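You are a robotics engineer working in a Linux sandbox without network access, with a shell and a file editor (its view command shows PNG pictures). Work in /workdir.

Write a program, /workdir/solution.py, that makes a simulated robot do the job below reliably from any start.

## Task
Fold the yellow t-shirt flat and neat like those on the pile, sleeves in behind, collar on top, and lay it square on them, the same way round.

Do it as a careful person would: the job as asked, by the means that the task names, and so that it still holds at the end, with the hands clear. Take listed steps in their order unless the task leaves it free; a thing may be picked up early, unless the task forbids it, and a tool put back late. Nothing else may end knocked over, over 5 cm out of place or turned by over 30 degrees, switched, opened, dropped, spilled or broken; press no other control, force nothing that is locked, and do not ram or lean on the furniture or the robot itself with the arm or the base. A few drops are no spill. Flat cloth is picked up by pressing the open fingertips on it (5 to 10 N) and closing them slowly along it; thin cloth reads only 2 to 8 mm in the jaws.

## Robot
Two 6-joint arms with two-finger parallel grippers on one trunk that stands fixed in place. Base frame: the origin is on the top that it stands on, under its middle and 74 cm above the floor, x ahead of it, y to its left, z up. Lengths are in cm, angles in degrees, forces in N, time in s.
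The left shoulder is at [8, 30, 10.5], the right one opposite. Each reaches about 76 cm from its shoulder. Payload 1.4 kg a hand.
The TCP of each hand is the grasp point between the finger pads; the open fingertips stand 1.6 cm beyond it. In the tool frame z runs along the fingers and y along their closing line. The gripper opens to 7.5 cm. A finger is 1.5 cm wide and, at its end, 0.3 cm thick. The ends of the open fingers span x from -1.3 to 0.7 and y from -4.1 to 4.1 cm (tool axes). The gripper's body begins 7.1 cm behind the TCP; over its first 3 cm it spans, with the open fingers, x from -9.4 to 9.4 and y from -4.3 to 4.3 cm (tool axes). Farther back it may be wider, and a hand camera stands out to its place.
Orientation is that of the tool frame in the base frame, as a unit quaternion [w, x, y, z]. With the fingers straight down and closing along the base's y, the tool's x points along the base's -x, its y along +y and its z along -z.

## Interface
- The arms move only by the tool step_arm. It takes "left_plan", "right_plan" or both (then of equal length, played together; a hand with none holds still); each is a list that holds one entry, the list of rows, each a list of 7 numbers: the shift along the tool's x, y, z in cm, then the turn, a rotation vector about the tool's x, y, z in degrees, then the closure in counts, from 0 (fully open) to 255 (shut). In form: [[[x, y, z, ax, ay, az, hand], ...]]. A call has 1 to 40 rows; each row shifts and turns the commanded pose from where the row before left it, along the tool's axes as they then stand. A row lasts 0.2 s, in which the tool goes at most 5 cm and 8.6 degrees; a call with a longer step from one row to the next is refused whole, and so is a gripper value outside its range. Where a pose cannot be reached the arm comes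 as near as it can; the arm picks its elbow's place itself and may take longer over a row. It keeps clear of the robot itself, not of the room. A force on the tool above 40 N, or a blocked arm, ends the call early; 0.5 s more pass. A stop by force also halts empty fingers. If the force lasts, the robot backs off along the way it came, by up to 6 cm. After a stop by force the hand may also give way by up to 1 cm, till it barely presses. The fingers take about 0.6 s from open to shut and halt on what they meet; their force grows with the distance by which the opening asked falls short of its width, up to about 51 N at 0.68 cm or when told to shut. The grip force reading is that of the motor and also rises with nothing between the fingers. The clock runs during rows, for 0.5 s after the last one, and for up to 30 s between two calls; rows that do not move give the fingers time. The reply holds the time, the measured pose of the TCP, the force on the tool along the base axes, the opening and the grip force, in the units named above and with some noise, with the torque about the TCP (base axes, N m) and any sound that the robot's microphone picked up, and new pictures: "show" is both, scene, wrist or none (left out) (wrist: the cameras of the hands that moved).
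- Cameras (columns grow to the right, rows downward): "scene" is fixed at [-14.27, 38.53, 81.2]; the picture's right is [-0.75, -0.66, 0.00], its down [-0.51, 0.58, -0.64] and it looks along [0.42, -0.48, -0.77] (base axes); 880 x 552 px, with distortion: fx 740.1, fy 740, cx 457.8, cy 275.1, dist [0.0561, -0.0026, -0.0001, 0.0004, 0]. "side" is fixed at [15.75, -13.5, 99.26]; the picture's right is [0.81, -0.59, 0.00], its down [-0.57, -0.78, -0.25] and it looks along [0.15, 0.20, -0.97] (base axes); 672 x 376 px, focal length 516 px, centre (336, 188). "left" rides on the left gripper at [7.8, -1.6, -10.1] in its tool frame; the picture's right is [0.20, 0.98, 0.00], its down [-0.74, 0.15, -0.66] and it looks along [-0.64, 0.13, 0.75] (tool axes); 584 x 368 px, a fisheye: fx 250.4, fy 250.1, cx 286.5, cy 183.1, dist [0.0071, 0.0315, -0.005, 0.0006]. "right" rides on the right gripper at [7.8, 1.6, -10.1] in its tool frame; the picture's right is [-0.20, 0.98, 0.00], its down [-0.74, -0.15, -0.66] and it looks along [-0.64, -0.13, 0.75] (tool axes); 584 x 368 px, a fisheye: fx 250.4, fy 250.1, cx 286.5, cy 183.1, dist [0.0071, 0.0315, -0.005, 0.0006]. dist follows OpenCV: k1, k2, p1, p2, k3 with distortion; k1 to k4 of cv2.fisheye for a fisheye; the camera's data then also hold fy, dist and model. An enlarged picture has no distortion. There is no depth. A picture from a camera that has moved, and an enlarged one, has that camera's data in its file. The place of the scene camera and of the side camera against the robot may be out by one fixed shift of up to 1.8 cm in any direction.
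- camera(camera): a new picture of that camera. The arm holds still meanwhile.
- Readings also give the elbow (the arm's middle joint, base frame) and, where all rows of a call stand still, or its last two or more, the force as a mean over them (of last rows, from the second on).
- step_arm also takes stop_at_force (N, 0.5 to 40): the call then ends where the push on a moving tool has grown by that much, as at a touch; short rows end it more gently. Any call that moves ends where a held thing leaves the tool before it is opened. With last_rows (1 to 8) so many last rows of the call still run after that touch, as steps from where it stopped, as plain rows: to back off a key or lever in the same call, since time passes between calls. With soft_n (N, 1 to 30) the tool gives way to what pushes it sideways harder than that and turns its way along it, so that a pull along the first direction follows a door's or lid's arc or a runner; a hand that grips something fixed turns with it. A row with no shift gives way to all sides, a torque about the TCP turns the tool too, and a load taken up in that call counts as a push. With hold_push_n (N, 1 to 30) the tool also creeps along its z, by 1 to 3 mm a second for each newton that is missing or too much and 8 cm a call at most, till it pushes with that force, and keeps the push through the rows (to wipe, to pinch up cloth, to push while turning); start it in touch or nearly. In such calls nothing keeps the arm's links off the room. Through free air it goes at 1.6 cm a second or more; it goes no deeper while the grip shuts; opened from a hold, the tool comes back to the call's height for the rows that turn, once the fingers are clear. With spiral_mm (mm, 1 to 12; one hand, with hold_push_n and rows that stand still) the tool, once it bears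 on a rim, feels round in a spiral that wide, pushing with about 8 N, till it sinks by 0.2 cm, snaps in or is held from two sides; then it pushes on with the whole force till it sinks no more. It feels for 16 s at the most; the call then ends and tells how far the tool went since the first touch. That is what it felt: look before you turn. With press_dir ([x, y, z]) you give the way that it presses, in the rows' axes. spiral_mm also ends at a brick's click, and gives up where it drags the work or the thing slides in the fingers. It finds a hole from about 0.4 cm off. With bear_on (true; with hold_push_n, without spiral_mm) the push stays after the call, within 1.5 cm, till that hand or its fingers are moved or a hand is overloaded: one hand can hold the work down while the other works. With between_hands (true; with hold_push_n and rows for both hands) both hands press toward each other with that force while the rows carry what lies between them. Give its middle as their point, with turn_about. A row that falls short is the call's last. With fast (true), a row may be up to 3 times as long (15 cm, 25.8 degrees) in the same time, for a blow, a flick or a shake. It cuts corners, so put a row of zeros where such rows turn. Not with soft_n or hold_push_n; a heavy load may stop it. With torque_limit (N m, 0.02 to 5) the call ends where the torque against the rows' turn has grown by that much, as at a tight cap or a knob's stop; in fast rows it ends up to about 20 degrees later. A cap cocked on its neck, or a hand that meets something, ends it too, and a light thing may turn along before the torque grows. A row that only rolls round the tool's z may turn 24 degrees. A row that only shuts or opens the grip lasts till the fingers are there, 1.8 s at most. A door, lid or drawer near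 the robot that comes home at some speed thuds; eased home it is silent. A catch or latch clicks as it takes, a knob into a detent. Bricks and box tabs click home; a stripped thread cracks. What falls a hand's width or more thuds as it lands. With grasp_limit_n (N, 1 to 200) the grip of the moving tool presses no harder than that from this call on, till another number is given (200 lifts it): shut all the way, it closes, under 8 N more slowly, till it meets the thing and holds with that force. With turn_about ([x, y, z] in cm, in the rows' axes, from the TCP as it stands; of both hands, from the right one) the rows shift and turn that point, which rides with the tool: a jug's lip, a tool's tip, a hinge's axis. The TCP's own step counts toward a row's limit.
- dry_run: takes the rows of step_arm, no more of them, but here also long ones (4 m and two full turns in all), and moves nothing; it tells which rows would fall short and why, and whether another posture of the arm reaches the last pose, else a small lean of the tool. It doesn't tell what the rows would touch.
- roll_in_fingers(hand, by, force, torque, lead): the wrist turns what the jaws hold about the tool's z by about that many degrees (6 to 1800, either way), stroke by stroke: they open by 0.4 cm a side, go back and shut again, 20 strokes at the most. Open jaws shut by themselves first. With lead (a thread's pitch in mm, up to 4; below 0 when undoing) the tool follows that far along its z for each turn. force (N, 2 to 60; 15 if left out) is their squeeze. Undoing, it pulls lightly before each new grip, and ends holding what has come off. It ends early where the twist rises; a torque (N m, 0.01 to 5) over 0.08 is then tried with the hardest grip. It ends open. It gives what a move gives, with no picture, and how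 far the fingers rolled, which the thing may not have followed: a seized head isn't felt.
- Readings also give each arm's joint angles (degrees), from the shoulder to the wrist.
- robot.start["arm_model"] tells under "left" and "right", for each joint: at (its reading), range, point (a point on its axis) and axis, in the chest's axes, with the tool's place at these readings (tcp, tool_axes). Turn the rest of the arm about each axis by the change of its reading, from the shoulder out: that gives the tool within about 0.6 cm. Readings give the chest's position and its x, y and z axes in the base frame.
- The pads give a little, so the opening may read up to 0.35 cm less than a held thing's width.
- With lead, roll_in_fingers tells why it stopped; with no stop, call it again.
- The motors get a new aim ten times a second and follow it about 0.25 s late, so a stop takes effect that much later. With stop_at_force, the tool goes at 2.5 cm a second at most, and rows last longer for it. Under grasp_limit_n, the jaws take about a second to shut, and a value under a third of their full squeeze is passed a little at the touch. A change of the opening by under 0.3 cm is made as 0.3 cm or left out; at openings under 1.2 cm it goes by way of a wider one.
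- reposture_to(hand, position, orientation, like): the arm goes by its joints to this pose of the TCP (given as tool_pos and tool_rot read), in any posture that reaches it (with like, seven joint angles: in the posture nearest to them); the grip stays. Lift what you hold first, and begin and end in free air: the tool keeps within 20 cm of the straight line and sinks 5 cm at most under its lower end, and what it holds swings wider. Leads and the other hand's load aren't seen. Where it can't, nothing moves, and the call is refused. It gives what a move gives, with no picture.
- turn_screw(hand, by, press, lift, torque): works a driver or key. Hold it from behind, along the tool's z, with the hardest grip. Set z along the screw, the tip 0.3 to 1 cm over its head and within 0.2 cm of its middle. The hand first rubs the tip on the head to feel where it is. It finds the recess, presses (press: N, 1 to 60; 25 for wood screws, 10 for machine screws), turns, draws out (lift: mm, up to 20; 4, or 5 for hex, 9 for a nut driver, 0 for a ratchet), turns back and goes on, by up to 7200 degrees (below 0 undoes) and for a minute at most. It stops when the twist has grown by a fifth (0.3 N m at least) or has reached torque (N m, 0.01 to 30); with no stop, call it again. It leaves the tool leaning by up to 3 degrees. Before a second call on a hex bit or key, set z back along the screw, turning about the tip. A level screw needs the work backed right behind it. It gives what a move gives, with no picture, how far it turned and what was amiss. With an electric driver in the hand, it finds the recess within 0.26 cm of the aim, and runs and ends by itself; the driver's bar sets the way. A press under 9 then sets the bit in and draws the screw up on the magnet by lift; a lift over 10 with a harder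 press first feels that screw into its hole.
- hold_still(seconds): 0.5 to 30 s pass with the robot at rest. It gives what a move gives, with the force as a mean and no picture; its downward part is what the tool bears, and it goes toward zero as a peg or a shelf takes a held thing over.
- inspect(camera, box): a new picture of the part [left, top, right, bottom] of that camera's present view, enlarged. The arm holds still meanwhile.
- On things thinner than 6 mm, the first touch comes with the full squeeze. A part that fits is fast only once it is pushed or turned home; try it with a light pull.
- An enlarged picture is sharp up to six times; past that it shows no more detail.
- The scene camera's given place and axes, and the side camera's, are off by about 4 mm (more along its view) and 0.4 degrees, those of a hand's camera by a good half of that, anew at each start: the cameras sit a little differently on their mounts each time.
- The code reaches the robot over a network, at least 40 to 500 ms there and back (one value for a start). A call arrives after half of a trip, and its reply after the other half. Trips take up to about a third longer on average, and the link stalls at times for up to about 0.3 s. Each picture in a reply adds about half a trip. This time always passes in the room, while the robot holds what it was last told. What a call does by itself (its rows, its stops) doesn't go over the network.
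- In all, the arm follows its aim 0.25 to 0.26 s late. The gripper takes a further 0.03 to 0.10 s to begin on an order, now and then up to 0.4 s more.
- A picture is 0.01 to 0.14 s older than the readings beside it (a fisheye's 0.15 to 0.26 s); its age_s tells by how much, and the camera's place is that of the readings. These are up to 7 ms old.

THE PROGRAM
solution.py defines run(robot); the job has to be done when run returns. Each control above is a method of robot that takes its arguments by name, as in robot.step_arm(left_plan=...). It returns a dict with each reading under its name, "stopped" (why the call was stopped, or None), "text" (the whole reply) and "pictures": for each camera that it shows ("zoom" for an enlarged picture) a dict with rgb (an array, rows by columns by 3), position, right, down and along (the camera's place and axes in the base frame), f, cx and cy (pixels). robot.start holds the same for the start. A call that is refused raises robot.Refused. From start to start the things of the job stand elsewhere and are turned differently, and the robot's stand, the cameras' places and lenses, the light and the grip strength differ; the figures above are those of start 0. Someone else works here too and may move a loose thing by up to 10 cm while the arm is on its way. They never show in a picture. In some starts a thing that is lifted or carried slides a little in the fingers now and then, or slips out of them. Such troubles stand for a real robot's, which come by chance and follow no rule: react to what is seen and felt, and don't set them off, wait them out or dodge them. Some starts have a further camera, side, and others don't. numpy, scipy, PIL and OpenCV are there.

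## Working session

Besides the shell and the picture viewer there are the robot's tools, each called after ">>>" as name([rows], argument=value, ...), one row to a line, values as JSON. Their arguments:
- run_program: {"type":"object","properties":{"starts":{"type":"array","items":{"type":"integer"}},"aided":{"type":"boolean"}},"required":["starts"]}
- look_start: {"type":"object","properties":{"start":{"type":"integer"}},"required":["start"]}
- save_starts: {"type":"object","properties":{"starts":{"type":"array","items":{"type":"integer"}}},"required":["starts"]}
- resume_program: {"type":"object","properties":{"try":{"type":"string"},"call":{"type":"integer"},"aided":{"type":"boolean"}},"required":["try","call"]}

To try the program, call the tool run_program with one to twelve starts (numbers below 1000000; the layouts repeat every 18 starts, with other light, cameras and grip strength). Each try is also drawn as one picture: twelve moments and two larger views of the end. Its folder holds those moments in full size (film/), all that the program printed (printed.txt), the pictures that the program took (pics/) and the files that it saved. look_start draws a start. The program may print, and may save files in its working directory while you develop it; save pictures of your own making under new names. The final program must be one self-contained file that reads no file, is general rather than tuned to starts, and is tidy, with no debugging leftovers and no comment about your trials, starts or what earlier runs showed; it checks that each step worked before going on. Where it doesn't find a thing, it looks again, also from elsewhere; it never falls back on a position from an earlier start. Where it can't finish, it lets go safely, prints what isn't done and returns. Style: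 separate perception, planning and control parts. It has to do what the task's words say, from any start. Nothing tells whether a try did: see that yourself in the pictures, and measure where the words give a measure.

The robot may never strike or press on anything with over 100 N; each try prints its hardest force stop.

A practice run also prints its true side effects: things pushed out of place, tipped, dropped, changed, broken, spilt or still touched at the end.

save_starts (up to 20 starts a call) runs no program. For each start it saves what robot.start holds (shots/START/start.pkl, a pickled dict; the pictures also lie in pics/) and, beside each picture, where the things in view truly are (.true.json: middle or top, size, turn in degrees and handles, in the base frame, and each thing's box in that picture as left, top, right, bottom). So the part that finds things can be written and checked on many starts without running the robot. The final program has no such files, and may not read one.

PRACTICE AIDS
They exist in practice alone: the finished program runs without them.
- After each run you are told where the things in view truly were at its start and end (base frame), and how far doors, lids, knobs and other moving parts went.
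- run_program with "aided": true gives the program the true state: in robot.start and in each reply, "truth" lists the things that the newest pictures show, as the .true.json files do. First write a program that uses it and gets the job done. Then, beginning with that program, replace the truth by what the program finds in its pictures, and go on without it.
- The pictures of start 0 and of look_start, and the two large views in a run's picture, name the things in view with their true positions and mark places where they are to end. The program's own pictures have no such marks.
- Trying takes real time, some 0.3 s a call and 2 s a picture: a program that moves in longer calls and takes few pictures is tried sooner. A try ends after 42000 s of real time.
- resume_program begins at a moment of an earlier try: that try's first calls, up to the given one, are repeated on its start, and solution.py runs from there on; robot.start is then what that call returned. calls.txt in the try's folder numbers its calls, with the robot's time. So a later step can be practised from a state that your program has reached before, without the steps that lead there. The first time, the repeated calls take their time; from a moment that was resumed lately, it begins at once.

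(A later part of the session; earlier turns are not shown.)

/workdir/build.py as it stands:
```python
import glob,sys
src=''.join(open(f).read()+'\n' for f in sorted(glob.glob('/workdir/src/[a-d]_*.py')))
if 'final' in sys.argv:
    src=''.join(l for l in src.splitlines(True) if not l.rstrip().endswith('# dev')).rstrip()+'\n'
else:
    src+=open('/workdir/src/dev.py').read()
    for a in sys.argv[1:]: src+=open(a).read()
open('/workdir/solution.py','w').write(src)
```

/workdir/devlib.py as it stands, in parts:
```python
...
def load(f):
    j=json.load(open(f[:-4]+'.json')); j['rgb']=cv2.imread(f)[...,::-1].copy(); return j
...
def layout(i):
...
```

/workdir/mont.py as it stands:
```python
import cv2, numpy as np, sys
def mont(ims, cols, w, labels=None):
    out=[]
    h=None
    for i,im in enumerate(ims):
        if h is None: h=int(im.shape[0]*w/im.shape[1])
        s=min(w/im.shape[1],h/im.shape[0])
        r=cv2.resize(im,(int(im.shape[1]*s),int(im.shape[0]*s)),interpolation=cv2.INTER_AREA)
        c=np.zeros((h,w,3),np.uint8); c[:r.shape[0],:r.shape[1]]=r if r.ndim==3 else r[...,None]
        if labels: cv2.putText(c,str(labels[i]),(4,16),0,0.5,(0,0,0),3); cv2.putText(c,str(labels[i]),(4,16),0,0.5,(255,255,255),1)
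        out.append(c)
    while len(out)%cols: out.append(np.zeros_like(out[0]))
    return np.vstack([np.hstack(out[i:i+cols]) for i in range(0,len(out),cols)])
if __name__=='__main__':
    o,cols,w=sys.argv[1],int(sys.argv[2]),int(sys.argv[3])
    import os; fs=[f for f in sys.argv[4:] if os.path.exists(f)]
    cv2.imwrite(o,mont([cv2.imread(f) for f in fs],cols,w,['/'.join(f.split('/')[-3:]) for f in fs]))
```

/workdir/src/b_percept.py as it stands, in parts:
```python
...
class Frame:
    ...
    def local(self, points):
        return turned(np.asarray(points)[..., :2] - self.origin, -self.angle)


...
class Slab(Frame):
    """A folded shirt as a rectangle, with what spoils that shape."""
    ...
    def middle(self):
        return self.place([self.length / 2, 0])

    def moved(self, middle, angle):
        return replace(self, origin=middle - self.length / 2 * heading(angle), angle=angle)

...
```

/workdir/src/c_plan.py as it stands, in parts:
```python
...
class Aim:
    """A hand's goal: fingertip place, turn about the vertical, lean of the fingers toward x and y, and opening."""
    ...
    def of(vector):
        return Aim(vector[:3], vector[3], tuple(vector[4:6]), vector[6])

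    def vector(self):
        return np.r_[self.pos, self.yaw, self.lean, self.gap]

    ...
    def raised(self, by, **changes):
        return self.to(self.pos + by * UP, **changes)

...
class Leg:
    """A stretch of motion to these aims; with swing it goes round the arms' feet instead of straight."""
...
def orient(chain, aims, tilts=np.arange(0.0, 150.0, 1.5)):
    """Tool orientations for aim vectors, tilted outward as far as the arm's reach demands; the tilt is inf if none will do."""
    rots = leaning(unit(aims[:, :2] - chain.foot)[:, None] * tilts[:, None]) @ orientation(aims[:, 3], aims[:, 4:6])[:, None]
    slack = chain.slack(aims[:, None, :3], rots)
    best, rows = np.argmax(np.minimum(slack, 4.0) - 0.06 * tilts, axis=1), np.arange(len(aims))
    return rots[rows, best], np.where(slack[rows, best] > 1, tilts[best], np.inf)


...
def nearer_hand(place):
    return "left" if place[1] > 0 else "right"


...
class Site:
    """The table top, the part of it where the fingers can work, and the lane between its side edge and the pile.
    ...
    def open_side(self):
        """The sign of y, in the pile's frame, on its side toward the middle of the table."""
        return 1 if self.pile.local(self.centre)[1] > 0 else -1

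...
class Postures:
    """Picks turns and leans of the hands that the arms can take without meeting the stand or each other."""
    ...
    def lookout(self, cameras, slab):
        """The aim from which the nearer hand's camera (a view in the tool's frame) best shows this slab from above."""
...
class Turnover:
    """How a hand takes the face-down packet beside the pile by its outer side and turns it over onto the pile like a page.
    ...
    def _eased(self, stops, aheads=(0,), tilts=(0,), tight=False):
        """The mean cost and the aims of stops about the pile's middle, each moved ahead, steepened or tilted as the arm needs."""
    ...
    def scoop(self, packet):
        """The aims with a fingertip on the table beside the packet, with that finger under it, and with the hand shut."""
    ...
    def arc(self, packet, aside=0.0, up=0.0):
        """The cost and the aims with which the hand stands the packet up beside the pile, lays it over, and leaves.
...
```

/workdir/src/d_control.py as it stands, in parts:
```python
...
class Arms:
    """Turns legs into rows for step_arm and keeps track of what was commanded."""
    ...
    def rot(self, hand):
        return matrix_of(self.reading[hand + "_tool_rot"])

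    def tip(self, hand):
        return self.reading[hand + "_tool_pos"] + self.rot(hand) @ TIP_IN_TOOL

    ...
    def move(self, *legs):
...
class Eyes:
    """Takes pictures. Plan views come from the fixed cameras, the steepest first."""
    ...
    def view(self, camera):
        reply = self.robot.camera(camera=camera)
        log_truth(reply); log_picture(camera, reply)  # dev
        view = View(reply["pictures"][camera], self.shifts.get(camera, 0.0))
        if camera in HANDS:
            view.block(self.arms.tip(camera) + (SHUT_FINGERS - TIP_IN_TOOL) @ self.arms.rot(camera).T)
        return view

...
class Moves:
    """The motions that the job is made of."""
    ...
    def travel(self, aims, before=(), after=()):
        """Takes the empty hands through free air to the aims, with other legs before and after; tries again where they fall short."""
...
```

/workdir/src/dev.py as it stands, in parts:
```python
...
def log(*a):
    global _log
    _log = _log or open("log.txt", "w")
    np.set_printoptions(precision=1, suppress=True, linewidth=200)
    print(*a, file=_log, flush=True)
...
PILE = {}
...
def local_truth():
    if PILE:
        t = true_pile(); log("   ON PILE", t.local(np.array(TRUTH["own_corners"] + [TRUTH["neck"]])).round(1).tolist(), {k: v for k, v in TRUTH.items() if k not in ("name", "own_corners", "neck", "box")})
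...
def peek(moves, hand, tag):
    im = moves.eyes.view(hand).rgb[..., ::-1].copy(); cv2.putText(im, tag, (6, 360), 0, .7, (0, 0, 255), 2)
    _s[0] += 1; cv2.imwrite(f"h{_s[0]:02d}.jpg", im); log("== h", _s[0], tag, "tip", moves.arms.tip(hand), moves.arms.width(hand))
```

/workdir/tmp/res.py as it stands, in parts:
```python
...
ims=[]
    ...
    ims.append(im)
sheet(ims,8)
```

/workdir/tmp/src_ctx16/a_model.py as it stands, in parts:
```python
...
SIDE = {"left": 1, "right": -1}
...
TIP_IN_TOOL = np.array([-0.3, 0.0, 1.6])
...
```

View /workdir/tmp/a.jpg

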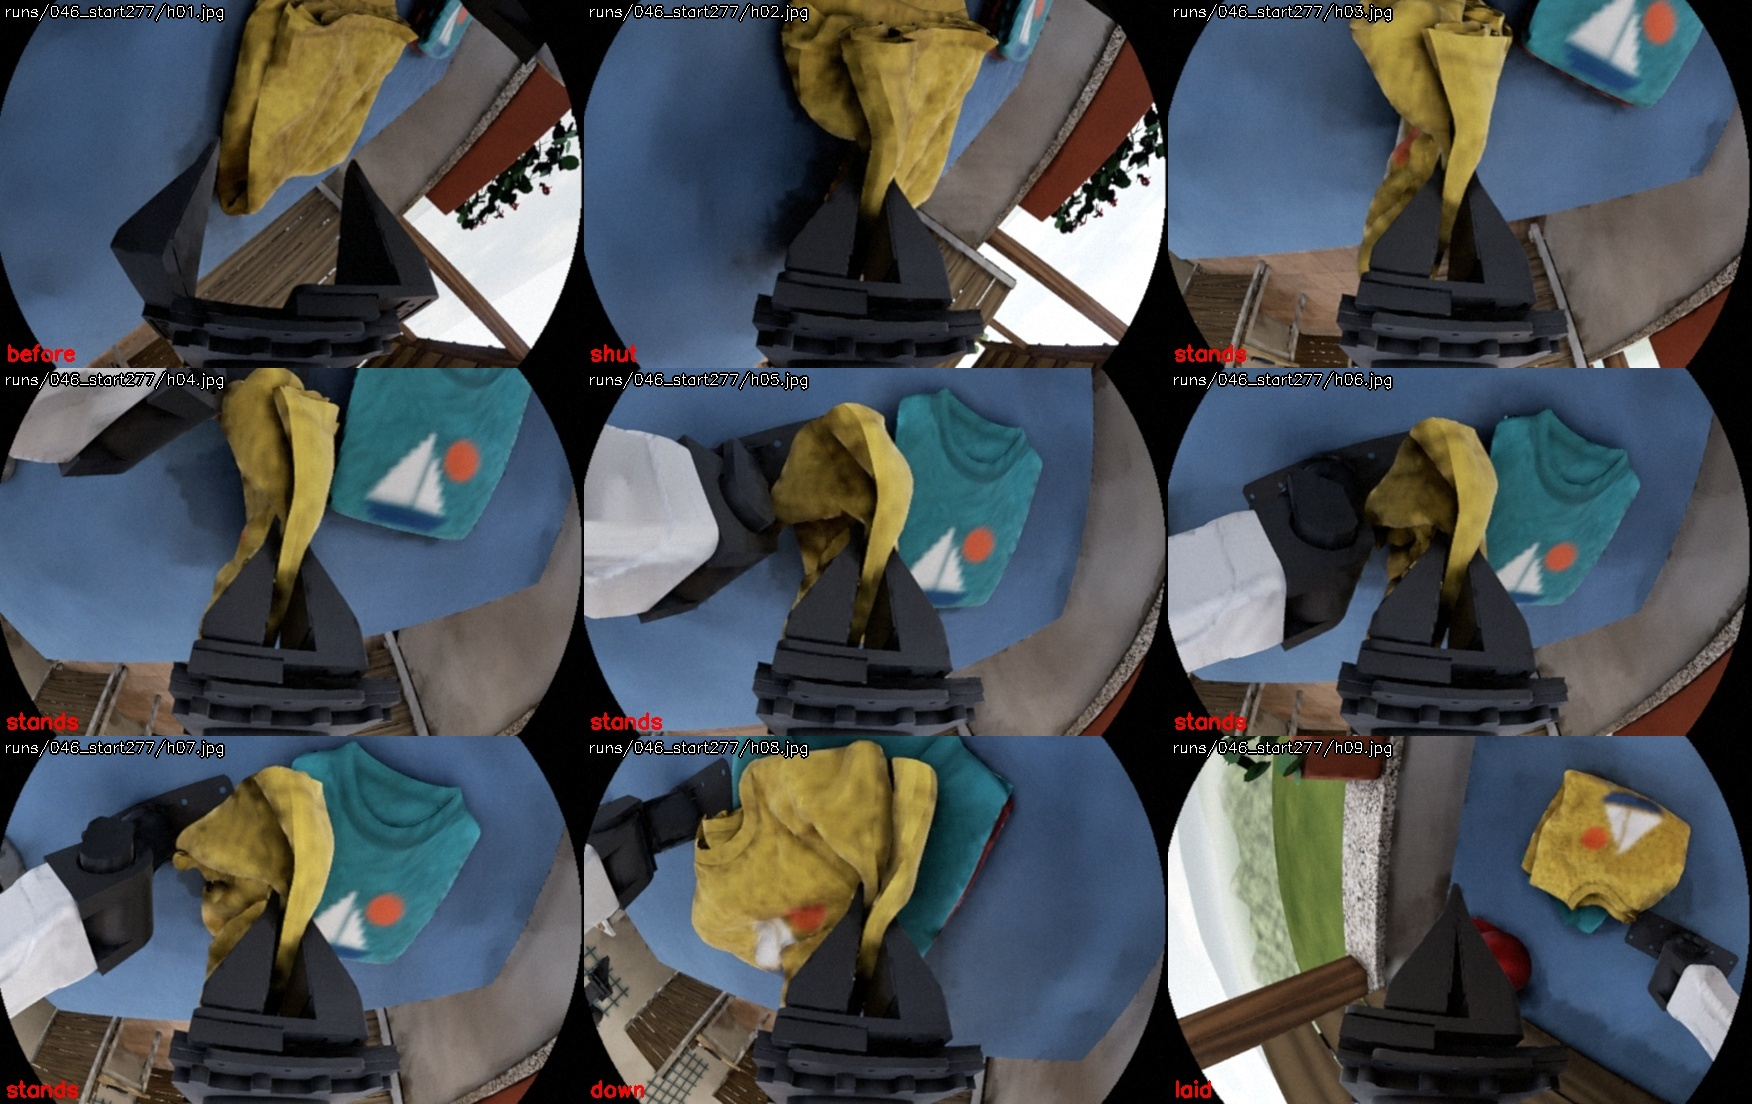

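```bash
cd /workdir && cat > exp/l7.py <<'E'

import pickle
def stops(x, xe):
    return [[(x, -20, 6.0, 22), (x, -17.0, 9.2, 10), (x - 7, -15, 9.6, 5, 0, -7)],
            [(x - 7, -12.0, 11.2, -5), (x - 7, -8.5, 12, -20), (x - 7, -3.5, 13.5, -30)],
            [(xe + 3, -3.5, 13.5, -30, 0, -10), (xe, -3.5, 13.5, -30, 0, -10)],
            [(xe - 4, -3.5, 13.5, -30, 0, -10)],
            [(xe - 1, -3.5, 11.5, -35)]]
def setup(robot):
    cv2.setNumThreads(1)
    if "arm_model" not in robot.start: robot.start["arm_model"] = pickle.load(open("/workdir/shots/0/start.pkl", "rb"))["arm_model"]
    arms = Arms(robot); eyes = Eyes.__new__(Eyes); eyes.robot, eyes.arms, eyes.shifts = robot, arms, {}
    pile = Slab(np.array(CASE["pile"][:2]), CASE["pile"][2])
    postures = Postures(arms.chains, Site(CASE["edges"], pile)); moves = Moves(arms, eyes, postures)
    hand = nearer_hand(pile.middle()); other = "left" if hand == "right" else "right"
    turnover = Turnover(postures, pile, hand, -postures.site.open_side(), *CASE["turnover"])
    packet = Slab(np.array(CASE["packet"][:2]), *CASE["packet"][2:])
    for h, a in ((hand, Aim.of(np.array(CASE["aim"]))), (other, Aim(np.array([31.0, SIDE[other] * 42.0, 14.0]), SIDE[other] * -10.0, gap=4.5))):
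        R = orient(arms.chains[h], a.vector()[None])[0][0]; arms.aim[h], arms.sent[h] = a, (a.pos - R @ TIP_IN_TOOL, R)
    PILE.update(CASE["truth"]); log("      truth pile", PILE["centre"], PILE["yaw"])
    return arms, eyes, postures, moves, turnover, packet, hand, pile
CASE = dict(pile=(3.4, 56.0, 338.9), edges=(44.75, -80, 80), turnover=(1, 45, 0, 16.5), packet=(12.166, 28.505, -21.055, 21.448, 19.41),
            aim=(17.8, 16.1, 1.05, -21.1, 16.2, 42.0, 7.5), up=0.2, truth=dict(centre=[14.0, 50.5, 3.1], yaw=65.0))
def run(robot):
    arms, eyes, postures, moves, T, packet, hand, pile = setup(robot)
    outside, inside, shut = T.scoop(packet); up = CASE["up"]
    arms.move(Leg({hand: outside.raised(up)}, 4), Leg({hand: inside.raised(up)}, 6), Leg({hand: inside.raised(up)}), Leg({hand: shut}, seconds=0.8), Leg({hand: shut}))
    x = pile.local(shut.pos)[0] - pile.length / 2; xe = x + pile.length / 2 - pile.local(packet.middle())[0]
    for group in stops(x, xe):
        cost, aims = T._eased(group, np.arange(0, 4.5, 0.75), tight=True); log("cost", cost)
        arms.move(*(Leg({hand: aim}, 11) for aim in aims)); peek(moves, hand, "stands")
    *_, lay, leave = T.arc(packet)
    arms.move(*(Leg({hand: aim}, 11) for aim in lay[1:])); peek(moves, hand, "down")
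    arms.move(*(Leg({hand: aim}, 11, 0.6) for aim in leave))
    cam = {hand: eyes.view(hand).moved(arms.tip(hand), arms.rot(hand).T, 0.0)}
    moves.travel(postures.lookout(cam, pile)); peek(moves, hand, "laid"); log("x laid "); local_truth()
E
python build.py exp/l7.py && cat > tmp/t.py <<'E'
exec(open('devlib.py').read()); exec(open('exp/l7.py').read())
pile0,site,P=layout(7); pile=Slab(np.array(CASE["pile"][:2]), CASE["pile"][2]); P.site=Site(CASE['edges'],pile)
T=Turnover(P,pile,'left',1,*CASE['turnover']); packet=Slab(np.array(CASE["packet"][:2]), *CASE["packet"][2:]); shut=T.scoop(packet)[-1]
x = pile.local(shut.pos)[0] - pile.length / 2; xe = x + pile.length / 2 - pile.local(packet.middle())[0]; print(x,xe,T.scoop(packet)[0].vector())
for g in stops(x,xe):
    c,a=T._eased(g,np.arange(0,4.5,.75),tight=True); print(round(c),[np.r_[pile.local(b.pos),b.vector()[2:6]] for b in a])
E
python tmp/t.py; sed -i 's/^sheet(ims,8)/if ims: sheet(ims,8)/' tmp/res.py
```

```text
16.377603978142258 -0.9727756398477929 [ 17.8  16.1   2.7 -21.1  16.2  42.    7.5]
5 [array([ 27.8, -20. ,   6. , -21.1,  24.1,  62.5]), array([ 27.8, -17. ,   9.2, -21.1,  -3.6,  -9.3]), array([ 20.8, -15. ,   9.6, -21.7, -10.1,  -6.8])]
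2 [array([ 20.8, -12. ,  11.2, -21.1,  -1.8,  -4.7]), array([ 20.8,  -8.5,  12. , -21.1,  -1.8,  -4.7]), array([ 20.8,  -3.5,  13.5, -21.1,   0. ,   0. ])]
5 [array([ 13.5,  -3.5,  13.5, -20.7,  -7.6,   8.2]), array([ 10.5,  -3.5,  13.5, -21.1,  -9.3,   3.6])]
9 [array([  6.5,  -3.5,  13.5, -21.1,  -9.3,   3.6])]
5 [array([  9.5,  -3.5,  11.5, -21.1,  -1.8,  -4.7])]
```

>>> resume_program(try="046_start277", call=126, aided=true)

```text
start 277: the program ran to its end; ended at 249 s after 17 calls; force stops 0; side effects: child tee is still touched; picture: runs/048_start277/film.png
truly, at the start (base frame, cm): yellow t-shirt middle [19.2, 14.5, 3.6], its own corners (two of the hem, then the upper outer ends) [[19.7, 15.4, 2.4], [19.1, 16.0, 0.1], [17.9, 9.9, 0.1], [15.8, 24.2, 0.1]], the middle of its top edge [12.2, 15.0, 0.5], 18% lying open; folded teal t-shirt middle [14.0, 50.5, 3.1], turned 65.0 degrees; folded red t-shirt middle [14.6, 50.7, 1.0], turned 63.0 degrees
truly, at the end (base frame, cm): yellow t-shirt middle [14.2, 49.9, 5.9], its own corners (two of the hem, then the upper outer ends) [[5.4, 44.4, 3.8], [6.9, 54.8, 5.1], [10.3, 48.2, 5.0], [10.6, 51.3, 6.6]], the middle of its top edge [3.9, 50.2, 4.3], 24% lying open; folded teal t-shirt middle [13.9, 50.6, 3.1], turned 64.0 degrees; folded red t-shirt middle [14.6, 50.7, 1.0], turned 63.0 degrees; sun cap middle [-13.0, 64.0, 4.7], turned 160.0 degrees
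```

```bash
cd /workdir; python tmp/res.py 048 | cut -c1-200; python mont.py tmp/a.jpg 4 480 runs/048_start277/h0[1-9].jpg
```

```text
## runs/048_start277 
   stands [ 22.3 -12.7   9.5] 0.78 [ 16.6 -11.3   1. ] [ 15.8 -13.1   6.5] [ 23.  -14.3   1.4] [ 21.  -13.9   6. ] [ 14.1 -13.2   3. ]
   stands [20.7 -2.2 13.1] 0.78 [16.4 -9.6  3.2] [14.4 -3.6  9.6] [21.8 -6.   5.6] [19.8 -4.3  8.9] [13.7 -6.5  5.7]
   PILE [-0.1  0. ] -1.0
   stands [10.8 -1.7 13.4] 0.78 [10.9 -9.2  3.1] [ 5.4 -4.4 10.4] [13.1 -4.7  6.2] [10.6 -3.8  9. ] [ 6.2 -6.9  6.2]
   stands [ 6.6 -2.5 13.4] 0.78 [ 7.  -9.4  2.7] [ 1.3 -5.  10.4] [ 8.9 -5.2  5.9] [ 6.4 -4.6  8.8] [ 2.  -7.5  6. ]
   stands [ 8.8 -2.4 11.5] 0.78 [  6.8 -10.    2.3] [ 2.7 -3.1  7.7] [ 8.9 -5.   4.6] [ 7.7 -5.2  7.8] [ 2.7 -7.6  4.6]
   down [9.5 4.  6.4] 0.81 [ 6.1 -9.2  4. ] [3.1 0.9 5.1] [ 9.1 -3.6  5. ] [ 8.1 -0.4  6.3] [ 2.4 -4.4  4.3]
   TRUE edges [ 1.3 -1.5 -0.1 -1.1] centre [ 0.6 -0.5] neck [ 2.6 -4.7] hem [ 6.5 -9.3] [3.3 0.7] top 11.3
```

View /workdir/tmp/a.jpg

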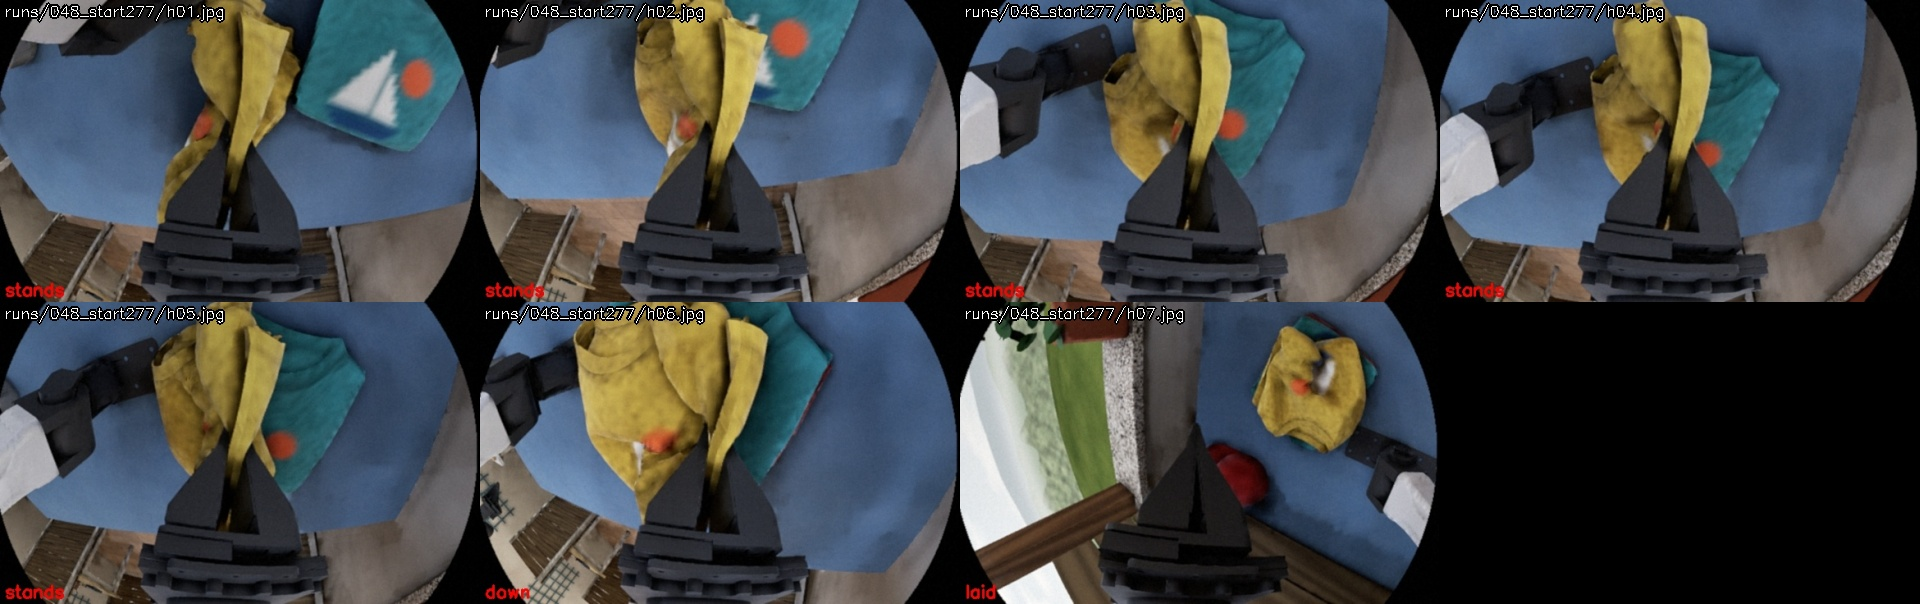

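```bash
cd /workdir && ls runs/048_start277/film; python - <<'E'
import cv2,numpy as np
a=cv2.imread('runs/048_start277/film.png'); print(a.shape)
E
```

```text
00_0s.png
01_22s.png
02_35s.png
03_58s.png
04_79s.png
05_94s.png
06_115s.png
07_129s.png
08_156s.png
09_197s.png
10_221s.png
11_249s.png
(1000, 1280, 3)
```

View /workdir/runs/048_start277/film.png

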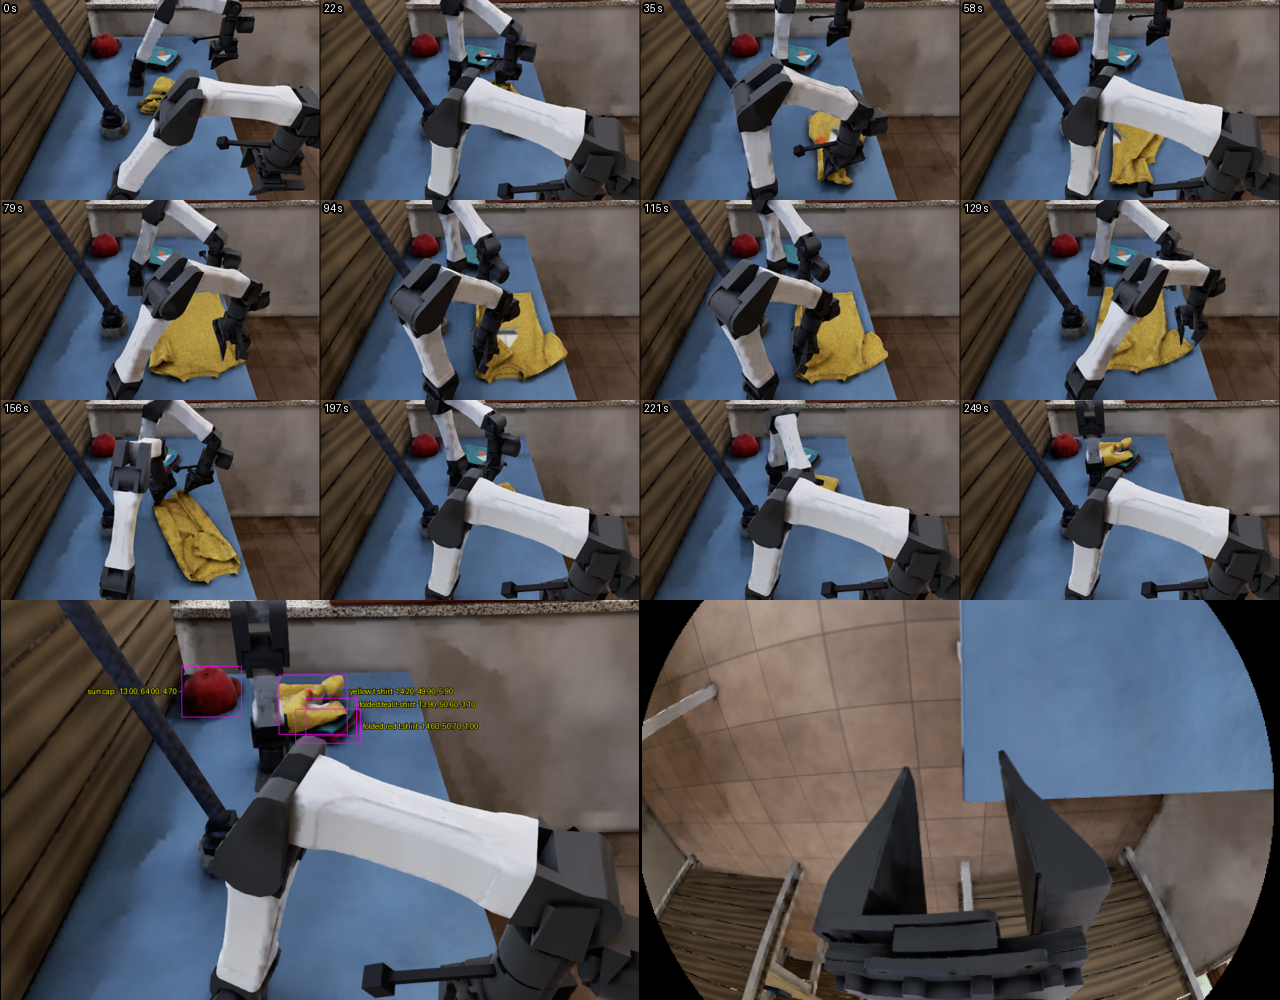

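```bash
cd /workdir && cat > exp/v.py <<'E'
def stops(x, xe):
    return [[(x, -20, 6.0, 22), (x, -17.0, 9.2, 10), (x - 9, -15, 9.4, 5, 0, -9)],
            [(x - 8, -12.0, 11.0, -5), (x - 8, -8.5, 11.3, -20), (x - 8, -3.5, 10.4, -35), (x - 8, 0.5, 7.8, -50), (x - 8, 3, 6.8, -60)],
            [(xe + 3, 3.5, 6.8, -60, 0, -20), (xe, 4, 6.8, -60, 0, -25)],
            [(xe - 3, 4, 6.8, -60, 0, -25)],
            [(xe, 4.5, 6.5, -60, 0, -10)]]
LAY = 3
E
sed -i 's/for aim in lay\[1:\]))/for aim in lay[min(LAY, 2):]))/; s/T.arc(packet)$/T.arc(packet, 1.0)/' exp/l7.py; python build.py exp/l7.py exp/v.py; sed -i "s#exec(open('exp/l7.py').read())#exec(open('exp/l7.py').read()); exec(open('exp/v.py').read())#" tmp/t.py; python tmp/t.py
```

```text
16.377603978142258 -0.9727756398477929 [ 17.8  16.1   2.7 -21.1  16.2  42.    7.5]
6 [array([ 27.8, -20. ,   6. , -21.1,  24.1,  62.5]), array([ 27.8, -17. ,   9.2, -21.1,  -3.6,  -9.3]), array([ 18.8, -15. ,   9.4, -21.5, -10.2,  -1.4])]
3 [array([ 19.8, -12. ,  11. , -21.1,  -1.8,  -4.7]), array([ 19.8,  -8.5,  11.3, -21.1,  -1.8,  -4.7]), array([ 19.8,  -3.5,  10.4, -21.1,  -3.6,  -9.3]), array([ 19.8,   0.5,   7.8, -21.1,  -7.2, -18.7]), array([ 19.8,   3. ,   6.8, -21.1,  -7.2, -18.7])]
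7 [array([ 13.5,   3.5,   6.8, -23.8, -24. ,  -6.1]), array([ 10.5,   4. ,   6.8, -25.6, -30.5,  -8.3])]
10 [array([  7.5,   4. ,   6.8, -25.6, -30.5,  -8.3])]
6 [array([ 10.5,   4.5,   6.5, -22.9, -16.6, -14.8])]
```

>>> resume_program(try="046_start277", call=126, aided=true)

```text
start 277: the program ran to its end; ended at 250 s after 17 calls; force stops 0; side effects: none; picture: runs/049_start277/film.png
truly, at the start (base frame, cm): yellow t-shirt middle [19.2, 14.5, 3.6], its own corners (two of the hem, then the upper outer ends) [[19.7, 15.4, 2.4], [19.1, 16.0, 0.1], [17.9, 9.9, 0.1], [15.8, 24.2, 0.1]], the middle of its top edge [12.2, 15.0, 0.5], 18% lying open; folded teal t-shirt middle [14.0, 50.5, 3.1], turned 65.0 degrees; folded red t-shirt middle [14.6, 50.7, 1.0], turned 63.0 degrees
truly, at the end (base frame, cm): yellow t-shirt middle [16.6, 52.8, 5.1], its own corners (two of the hem, then the upper outer ends) [[7.7, 46.6, 4.3], [8.0, 57.2, 5.1], [13.7, 49.8, 4.6], [12.5, 54.7, 5.3]], the middle of its top edge [5.8, 52.4, 4.4], 27% lying open; folded teal t-shirt middle [8.6, 54.1, 3.1], turned 80.0 degrees; folded red t-shirt middle [14.5, 50.8, 1.0], turned 63.0 degrees; sun cap middle [-13.0, 64.0, 4.7], turned 160.0 degrees
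```

```bash
cd /workdir; python tmp/res.py 049 | cut -c1-200; python mont.py tmp/a.jpg 4 480 runs/049_start277/h0[1-9].jpg
```

```text
## runs/049_start277 
   stands [ 20.3 -12.9   9.3] 0.81 [ 15.  -10.7   1.1] [ 13.7 -12.7   7.2] [ 20.9 -14.7   1.6] [ 18.4 -14.1   6.7] [ 13.3 -13.5   3.8]
   PILE [-0.4  0.6] 8.0
   stands [19.   4.8  6.8] 0.81 [15.4 -7.6  4.2] [13.2  1.8  5.2] [21.3 -2.7  4.7] [18.1  1.6  5.5] [12.3 -2.8  4.3]
   PILE [-6.4  1. ] 15.0
   stands [10.6  5.7  7. ] 0.81 [ 9.4 -6.3  4.4] [5.6 2.4 7.4] [13.8 -0.6  4.7] [10.1  2.7  6.3] [ 5.4 -2.   5.9]
   stands [7.5 5.6 7. ] 0.81 [ 7.5 -6.2  4.3] [2.6 2.5 7.3] [10.7 -0.6  4.6] [7.  2.6 6.2] [ 2.7 -2.1  5.8]
   stands [9.1 6.1 6.5] 0.81 [ 7.3 -6.1  4.3] [3.3 3.4 5.8] [11.4 -0.6  4.6] [8.  2.8 5.6] [ 3.4 -1.6  4.6]
   down [8.8 5.9 6. ] 0.81 [ 7.4 -6.2  4.3] [3.1 3.2 5.1] [11.4 -0.7  4.6] [8.1 2.7 5.5] [ 3.3 -2.1  4.3]
   TRUE edges [ 9.4 -0.8  7.7 -0.1] centre [8.1 0.1] neck [ 9.  -2.2] hem [11.9 -7.5] [10.3  2.9] top 8.7
```

View /workdir/tmp/a.jpg

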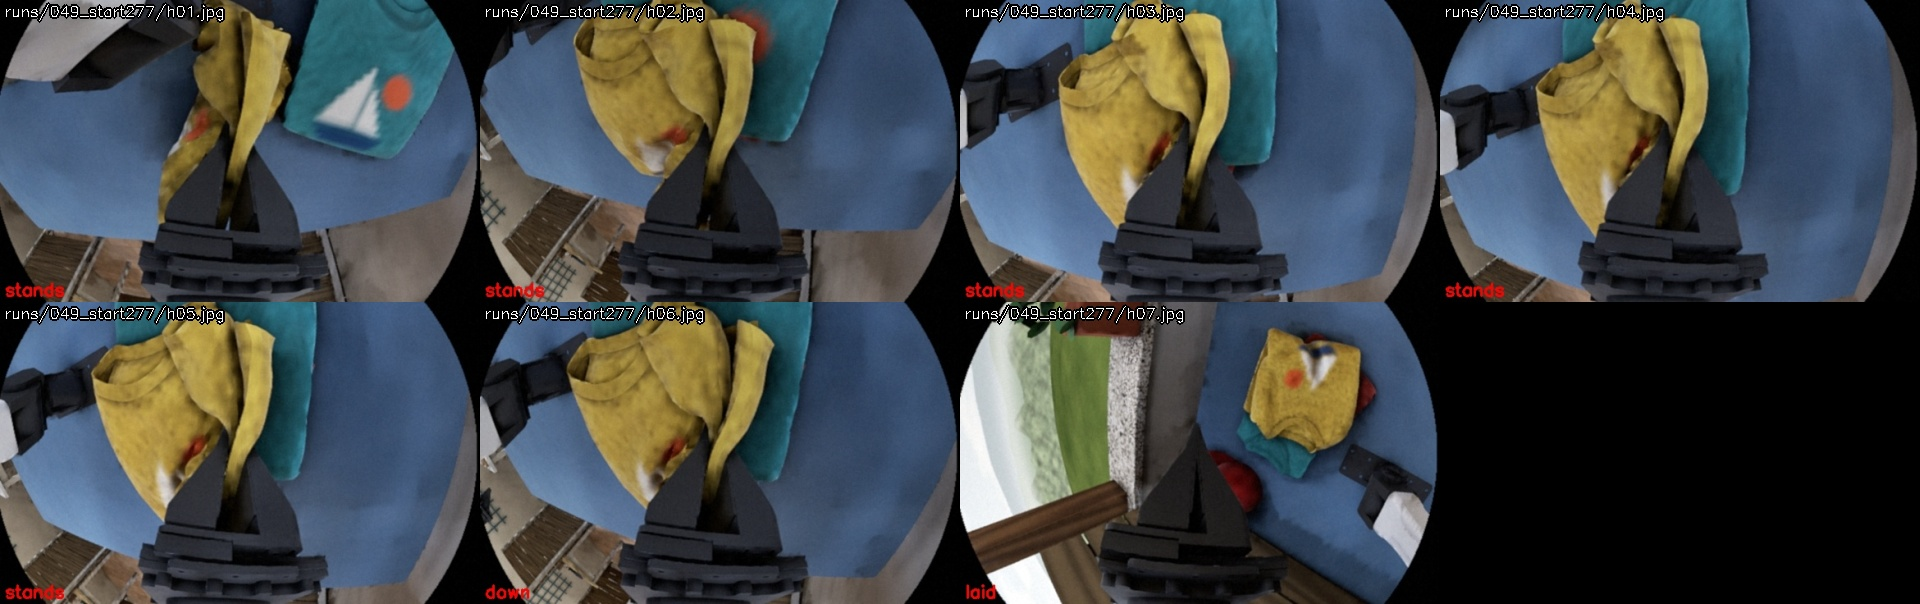

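```bash
cd /workdir && cat > exp/v.py <<'E'
def stops(x, xe):
    return [[(x, -20, 6.0, 22), (x, -17.0, 9.2, 10), (x - 8, -15, 9.6, 5, 0, -8)],
            [(xe + 6, -12.0, 11.0, -5, 0, -10), (xe + 4, -8.5, 12.3, -20, 0, -10)],
            [(xe + 2, -4.5, 12.7, -30, 0, -10)],
            [(xe - 3, -4.5, 12.7, -30, 0, -15)],
            [(xe - 2, -2.5, 10.0, -35, 0, -15), (xe - 1, 1.5, 7.8, -50, 0, -15)]]
LAY = 3
E
python build.py exp/l7.py exp/v.py; python tmp/t.py
cat > tmp/show.sh <<'E'
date; python tmp/res.py $1 | cut -c1-200; python - $1 <<'P'
import cv2,glob,sys
from mont import mont
fs=sorted(glob.glob(f'runs/{sys.argv[1]}_*/h*.jpg')); ims=[cv2.imread(f) for f in fs]
import numpy as np
h=cv2.cvtColor(ims[-1],cv2.COLOR_BGR2HSV); m=((h[...,0]>18)&(h[...,0]<30)&(h[...,1]>140)&(h[...,2]>110)).astype(np.uint8); d=cv2.blur(m.astype(np.float32),(101,101)); y,x=np.unravel_index(d.argmax(),d.shape)
ims.append(cv2.resize(cv2.getRectSubPix(ims[-1],(300,190),(float(x),float(y))),(584,368),interpolation=cv2.INTER_CUBIC))
cv2.imwrite('tmp/a.jpg',mont(ims,4,440))
P
E
```

```text
16.377603978142258 -0.9727756398477929 [ 17.8  16.1   2.7 -21.1  16.2  42.    7.5]
6 [array([ 27.8, -20. ,   6. , -21.1,  24.1,  62.5]), array([ 27.8, -17. ,   9.2, -21.1,  -3.6,  -9.3]), array([ 19.8, -15. ,   9.6, -21.8, -11.1,  -6.4])]
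3 [array([ 16.5, -12. ,  11. , -20.7,  -7.6,   8.2]), array([ 14.5,  -8.5,  12.3, -20.7,  -7.6,   8.2])]
4 [array([ 12.5,  -4.5,  12.7, -21.1,  -9.3,   3.6])]
8 [array([  7.5,  -4.5,  12.7, -21.1, -14. ,   5.4])]
6 [array([  8.5,  -2.5,  10. , -22.4, -17.6,  -3.7]), array([  9.5,   1.5,   7.8, -23.8, -21.3, -12.7])]
```

>>> resume_program(try="046_start277", call=126, aided=true)

```text
start 277: the program ran to its end; ended at 249 s after 17 calls; force stops 0; side effects: none; picture: runs/050_start277/film.png
truly, at the start (base frame, cm): yellow t-shirt middle [19.2, 14.5, 3.6], its own corners (two of the hem, then the upper outer ends) [[19.7, 15.4, 2.4], [19.1, 16.0, 0.1], [17.9, 9.9, 0.1], [15.8, 24.2, 0.1]], the middle of its top edge [12.2, 15.0, 0.5], 18% lying open; folded teal t-shirt middle [14.0, 50.5, 3.1], turned 65.0 degrees; folded red t-shirt middle [14.6, 50.7, 1.0], turned 63.0 degrees
truly, at the end (base frame, cm): yellow t-shirt middle [14.7, 50.9, 5.9], its own corners (two of the hem, then the upper outer ends) [[6.4, 45.5, 4.3], [8.2, 58.0, 4.6], [11.2, 49.4, 6.5], [11.8, 54.5, 6.4]], the middle of its top edge [5.2, 53.2, 4.3], 27% lying open; folded teal t-shirt middle [14.0, 50.5, 3.1], turned 65.0 degrees; folded red t-shirt middle [14.6, 50.7, 1.0], turned 63.0 degrees; sun cap middle [-13.0, 64.0, 4.7], turned 160.0 degrees
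```

```bash
cd /workdir && bash tmp/show.sh 050
```

```text
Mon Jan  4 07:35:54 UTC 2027
## runs/050_start277 
   stands [ 21.5 -12.8   9.6] 0.81 [ 15.8 -10.9   1.1] [ 14.9 -12.5   7.2] [ 22.3 -14.3   1.8] [ 19.5 -14.    6.8] [ 13.1 -12.5   3.7]
   stands [14.6 -7.6 11.6] 0.81 [12.1 -9.3  2. ] [ 8.3 -8.3  9.5] [ 15.8 -11.8   5. ] [13.2 -9.5  9.2] [ 8.1 -8.9  5.1]
   stands [12.2 -3.4 12.4] 0.81 [10.4 -9.1  2.1] [ 5.9 -4.6 10.3] [13.3 -9.1  6.7] [10.8 -5.8 10.1] [ 5.8 -7.4  6.3]
   stands [ 7.9 -3.3 12.7] 0.81 [ 9.5 -9.1  2.1] [ 1.7 -4.6 10.8] [10.1 -8.6  8. ] [ 6.8 -5.8 10.5] [ 3.6 -7.4  6.2]
   stands [8.8 2.7 7.8] 0.81 [ 7.9 -9.5  3.4] [2.6 2.  6.1] [ 9.4 -4.5  7.1] [ 7.3 -0.1  6.8] [ 3.2 -3.8  4.4]
   down [9.1 5.5 6.5] 0.81 [ 6.8 -7.9  4.3] [2.6 3.7 4.7] [ 9.5 -2.1  6.6] [7.7 2.4 5.7] [ 2.3 -1.9  4.3]
   TRUE edges [ 1.1 -0.1 -1.5  0.3] centre [0.5 0.7] neck [ 2.3 -1.3] hem [ 6.7 -7.7] [3.  4.3] top 9.5
```

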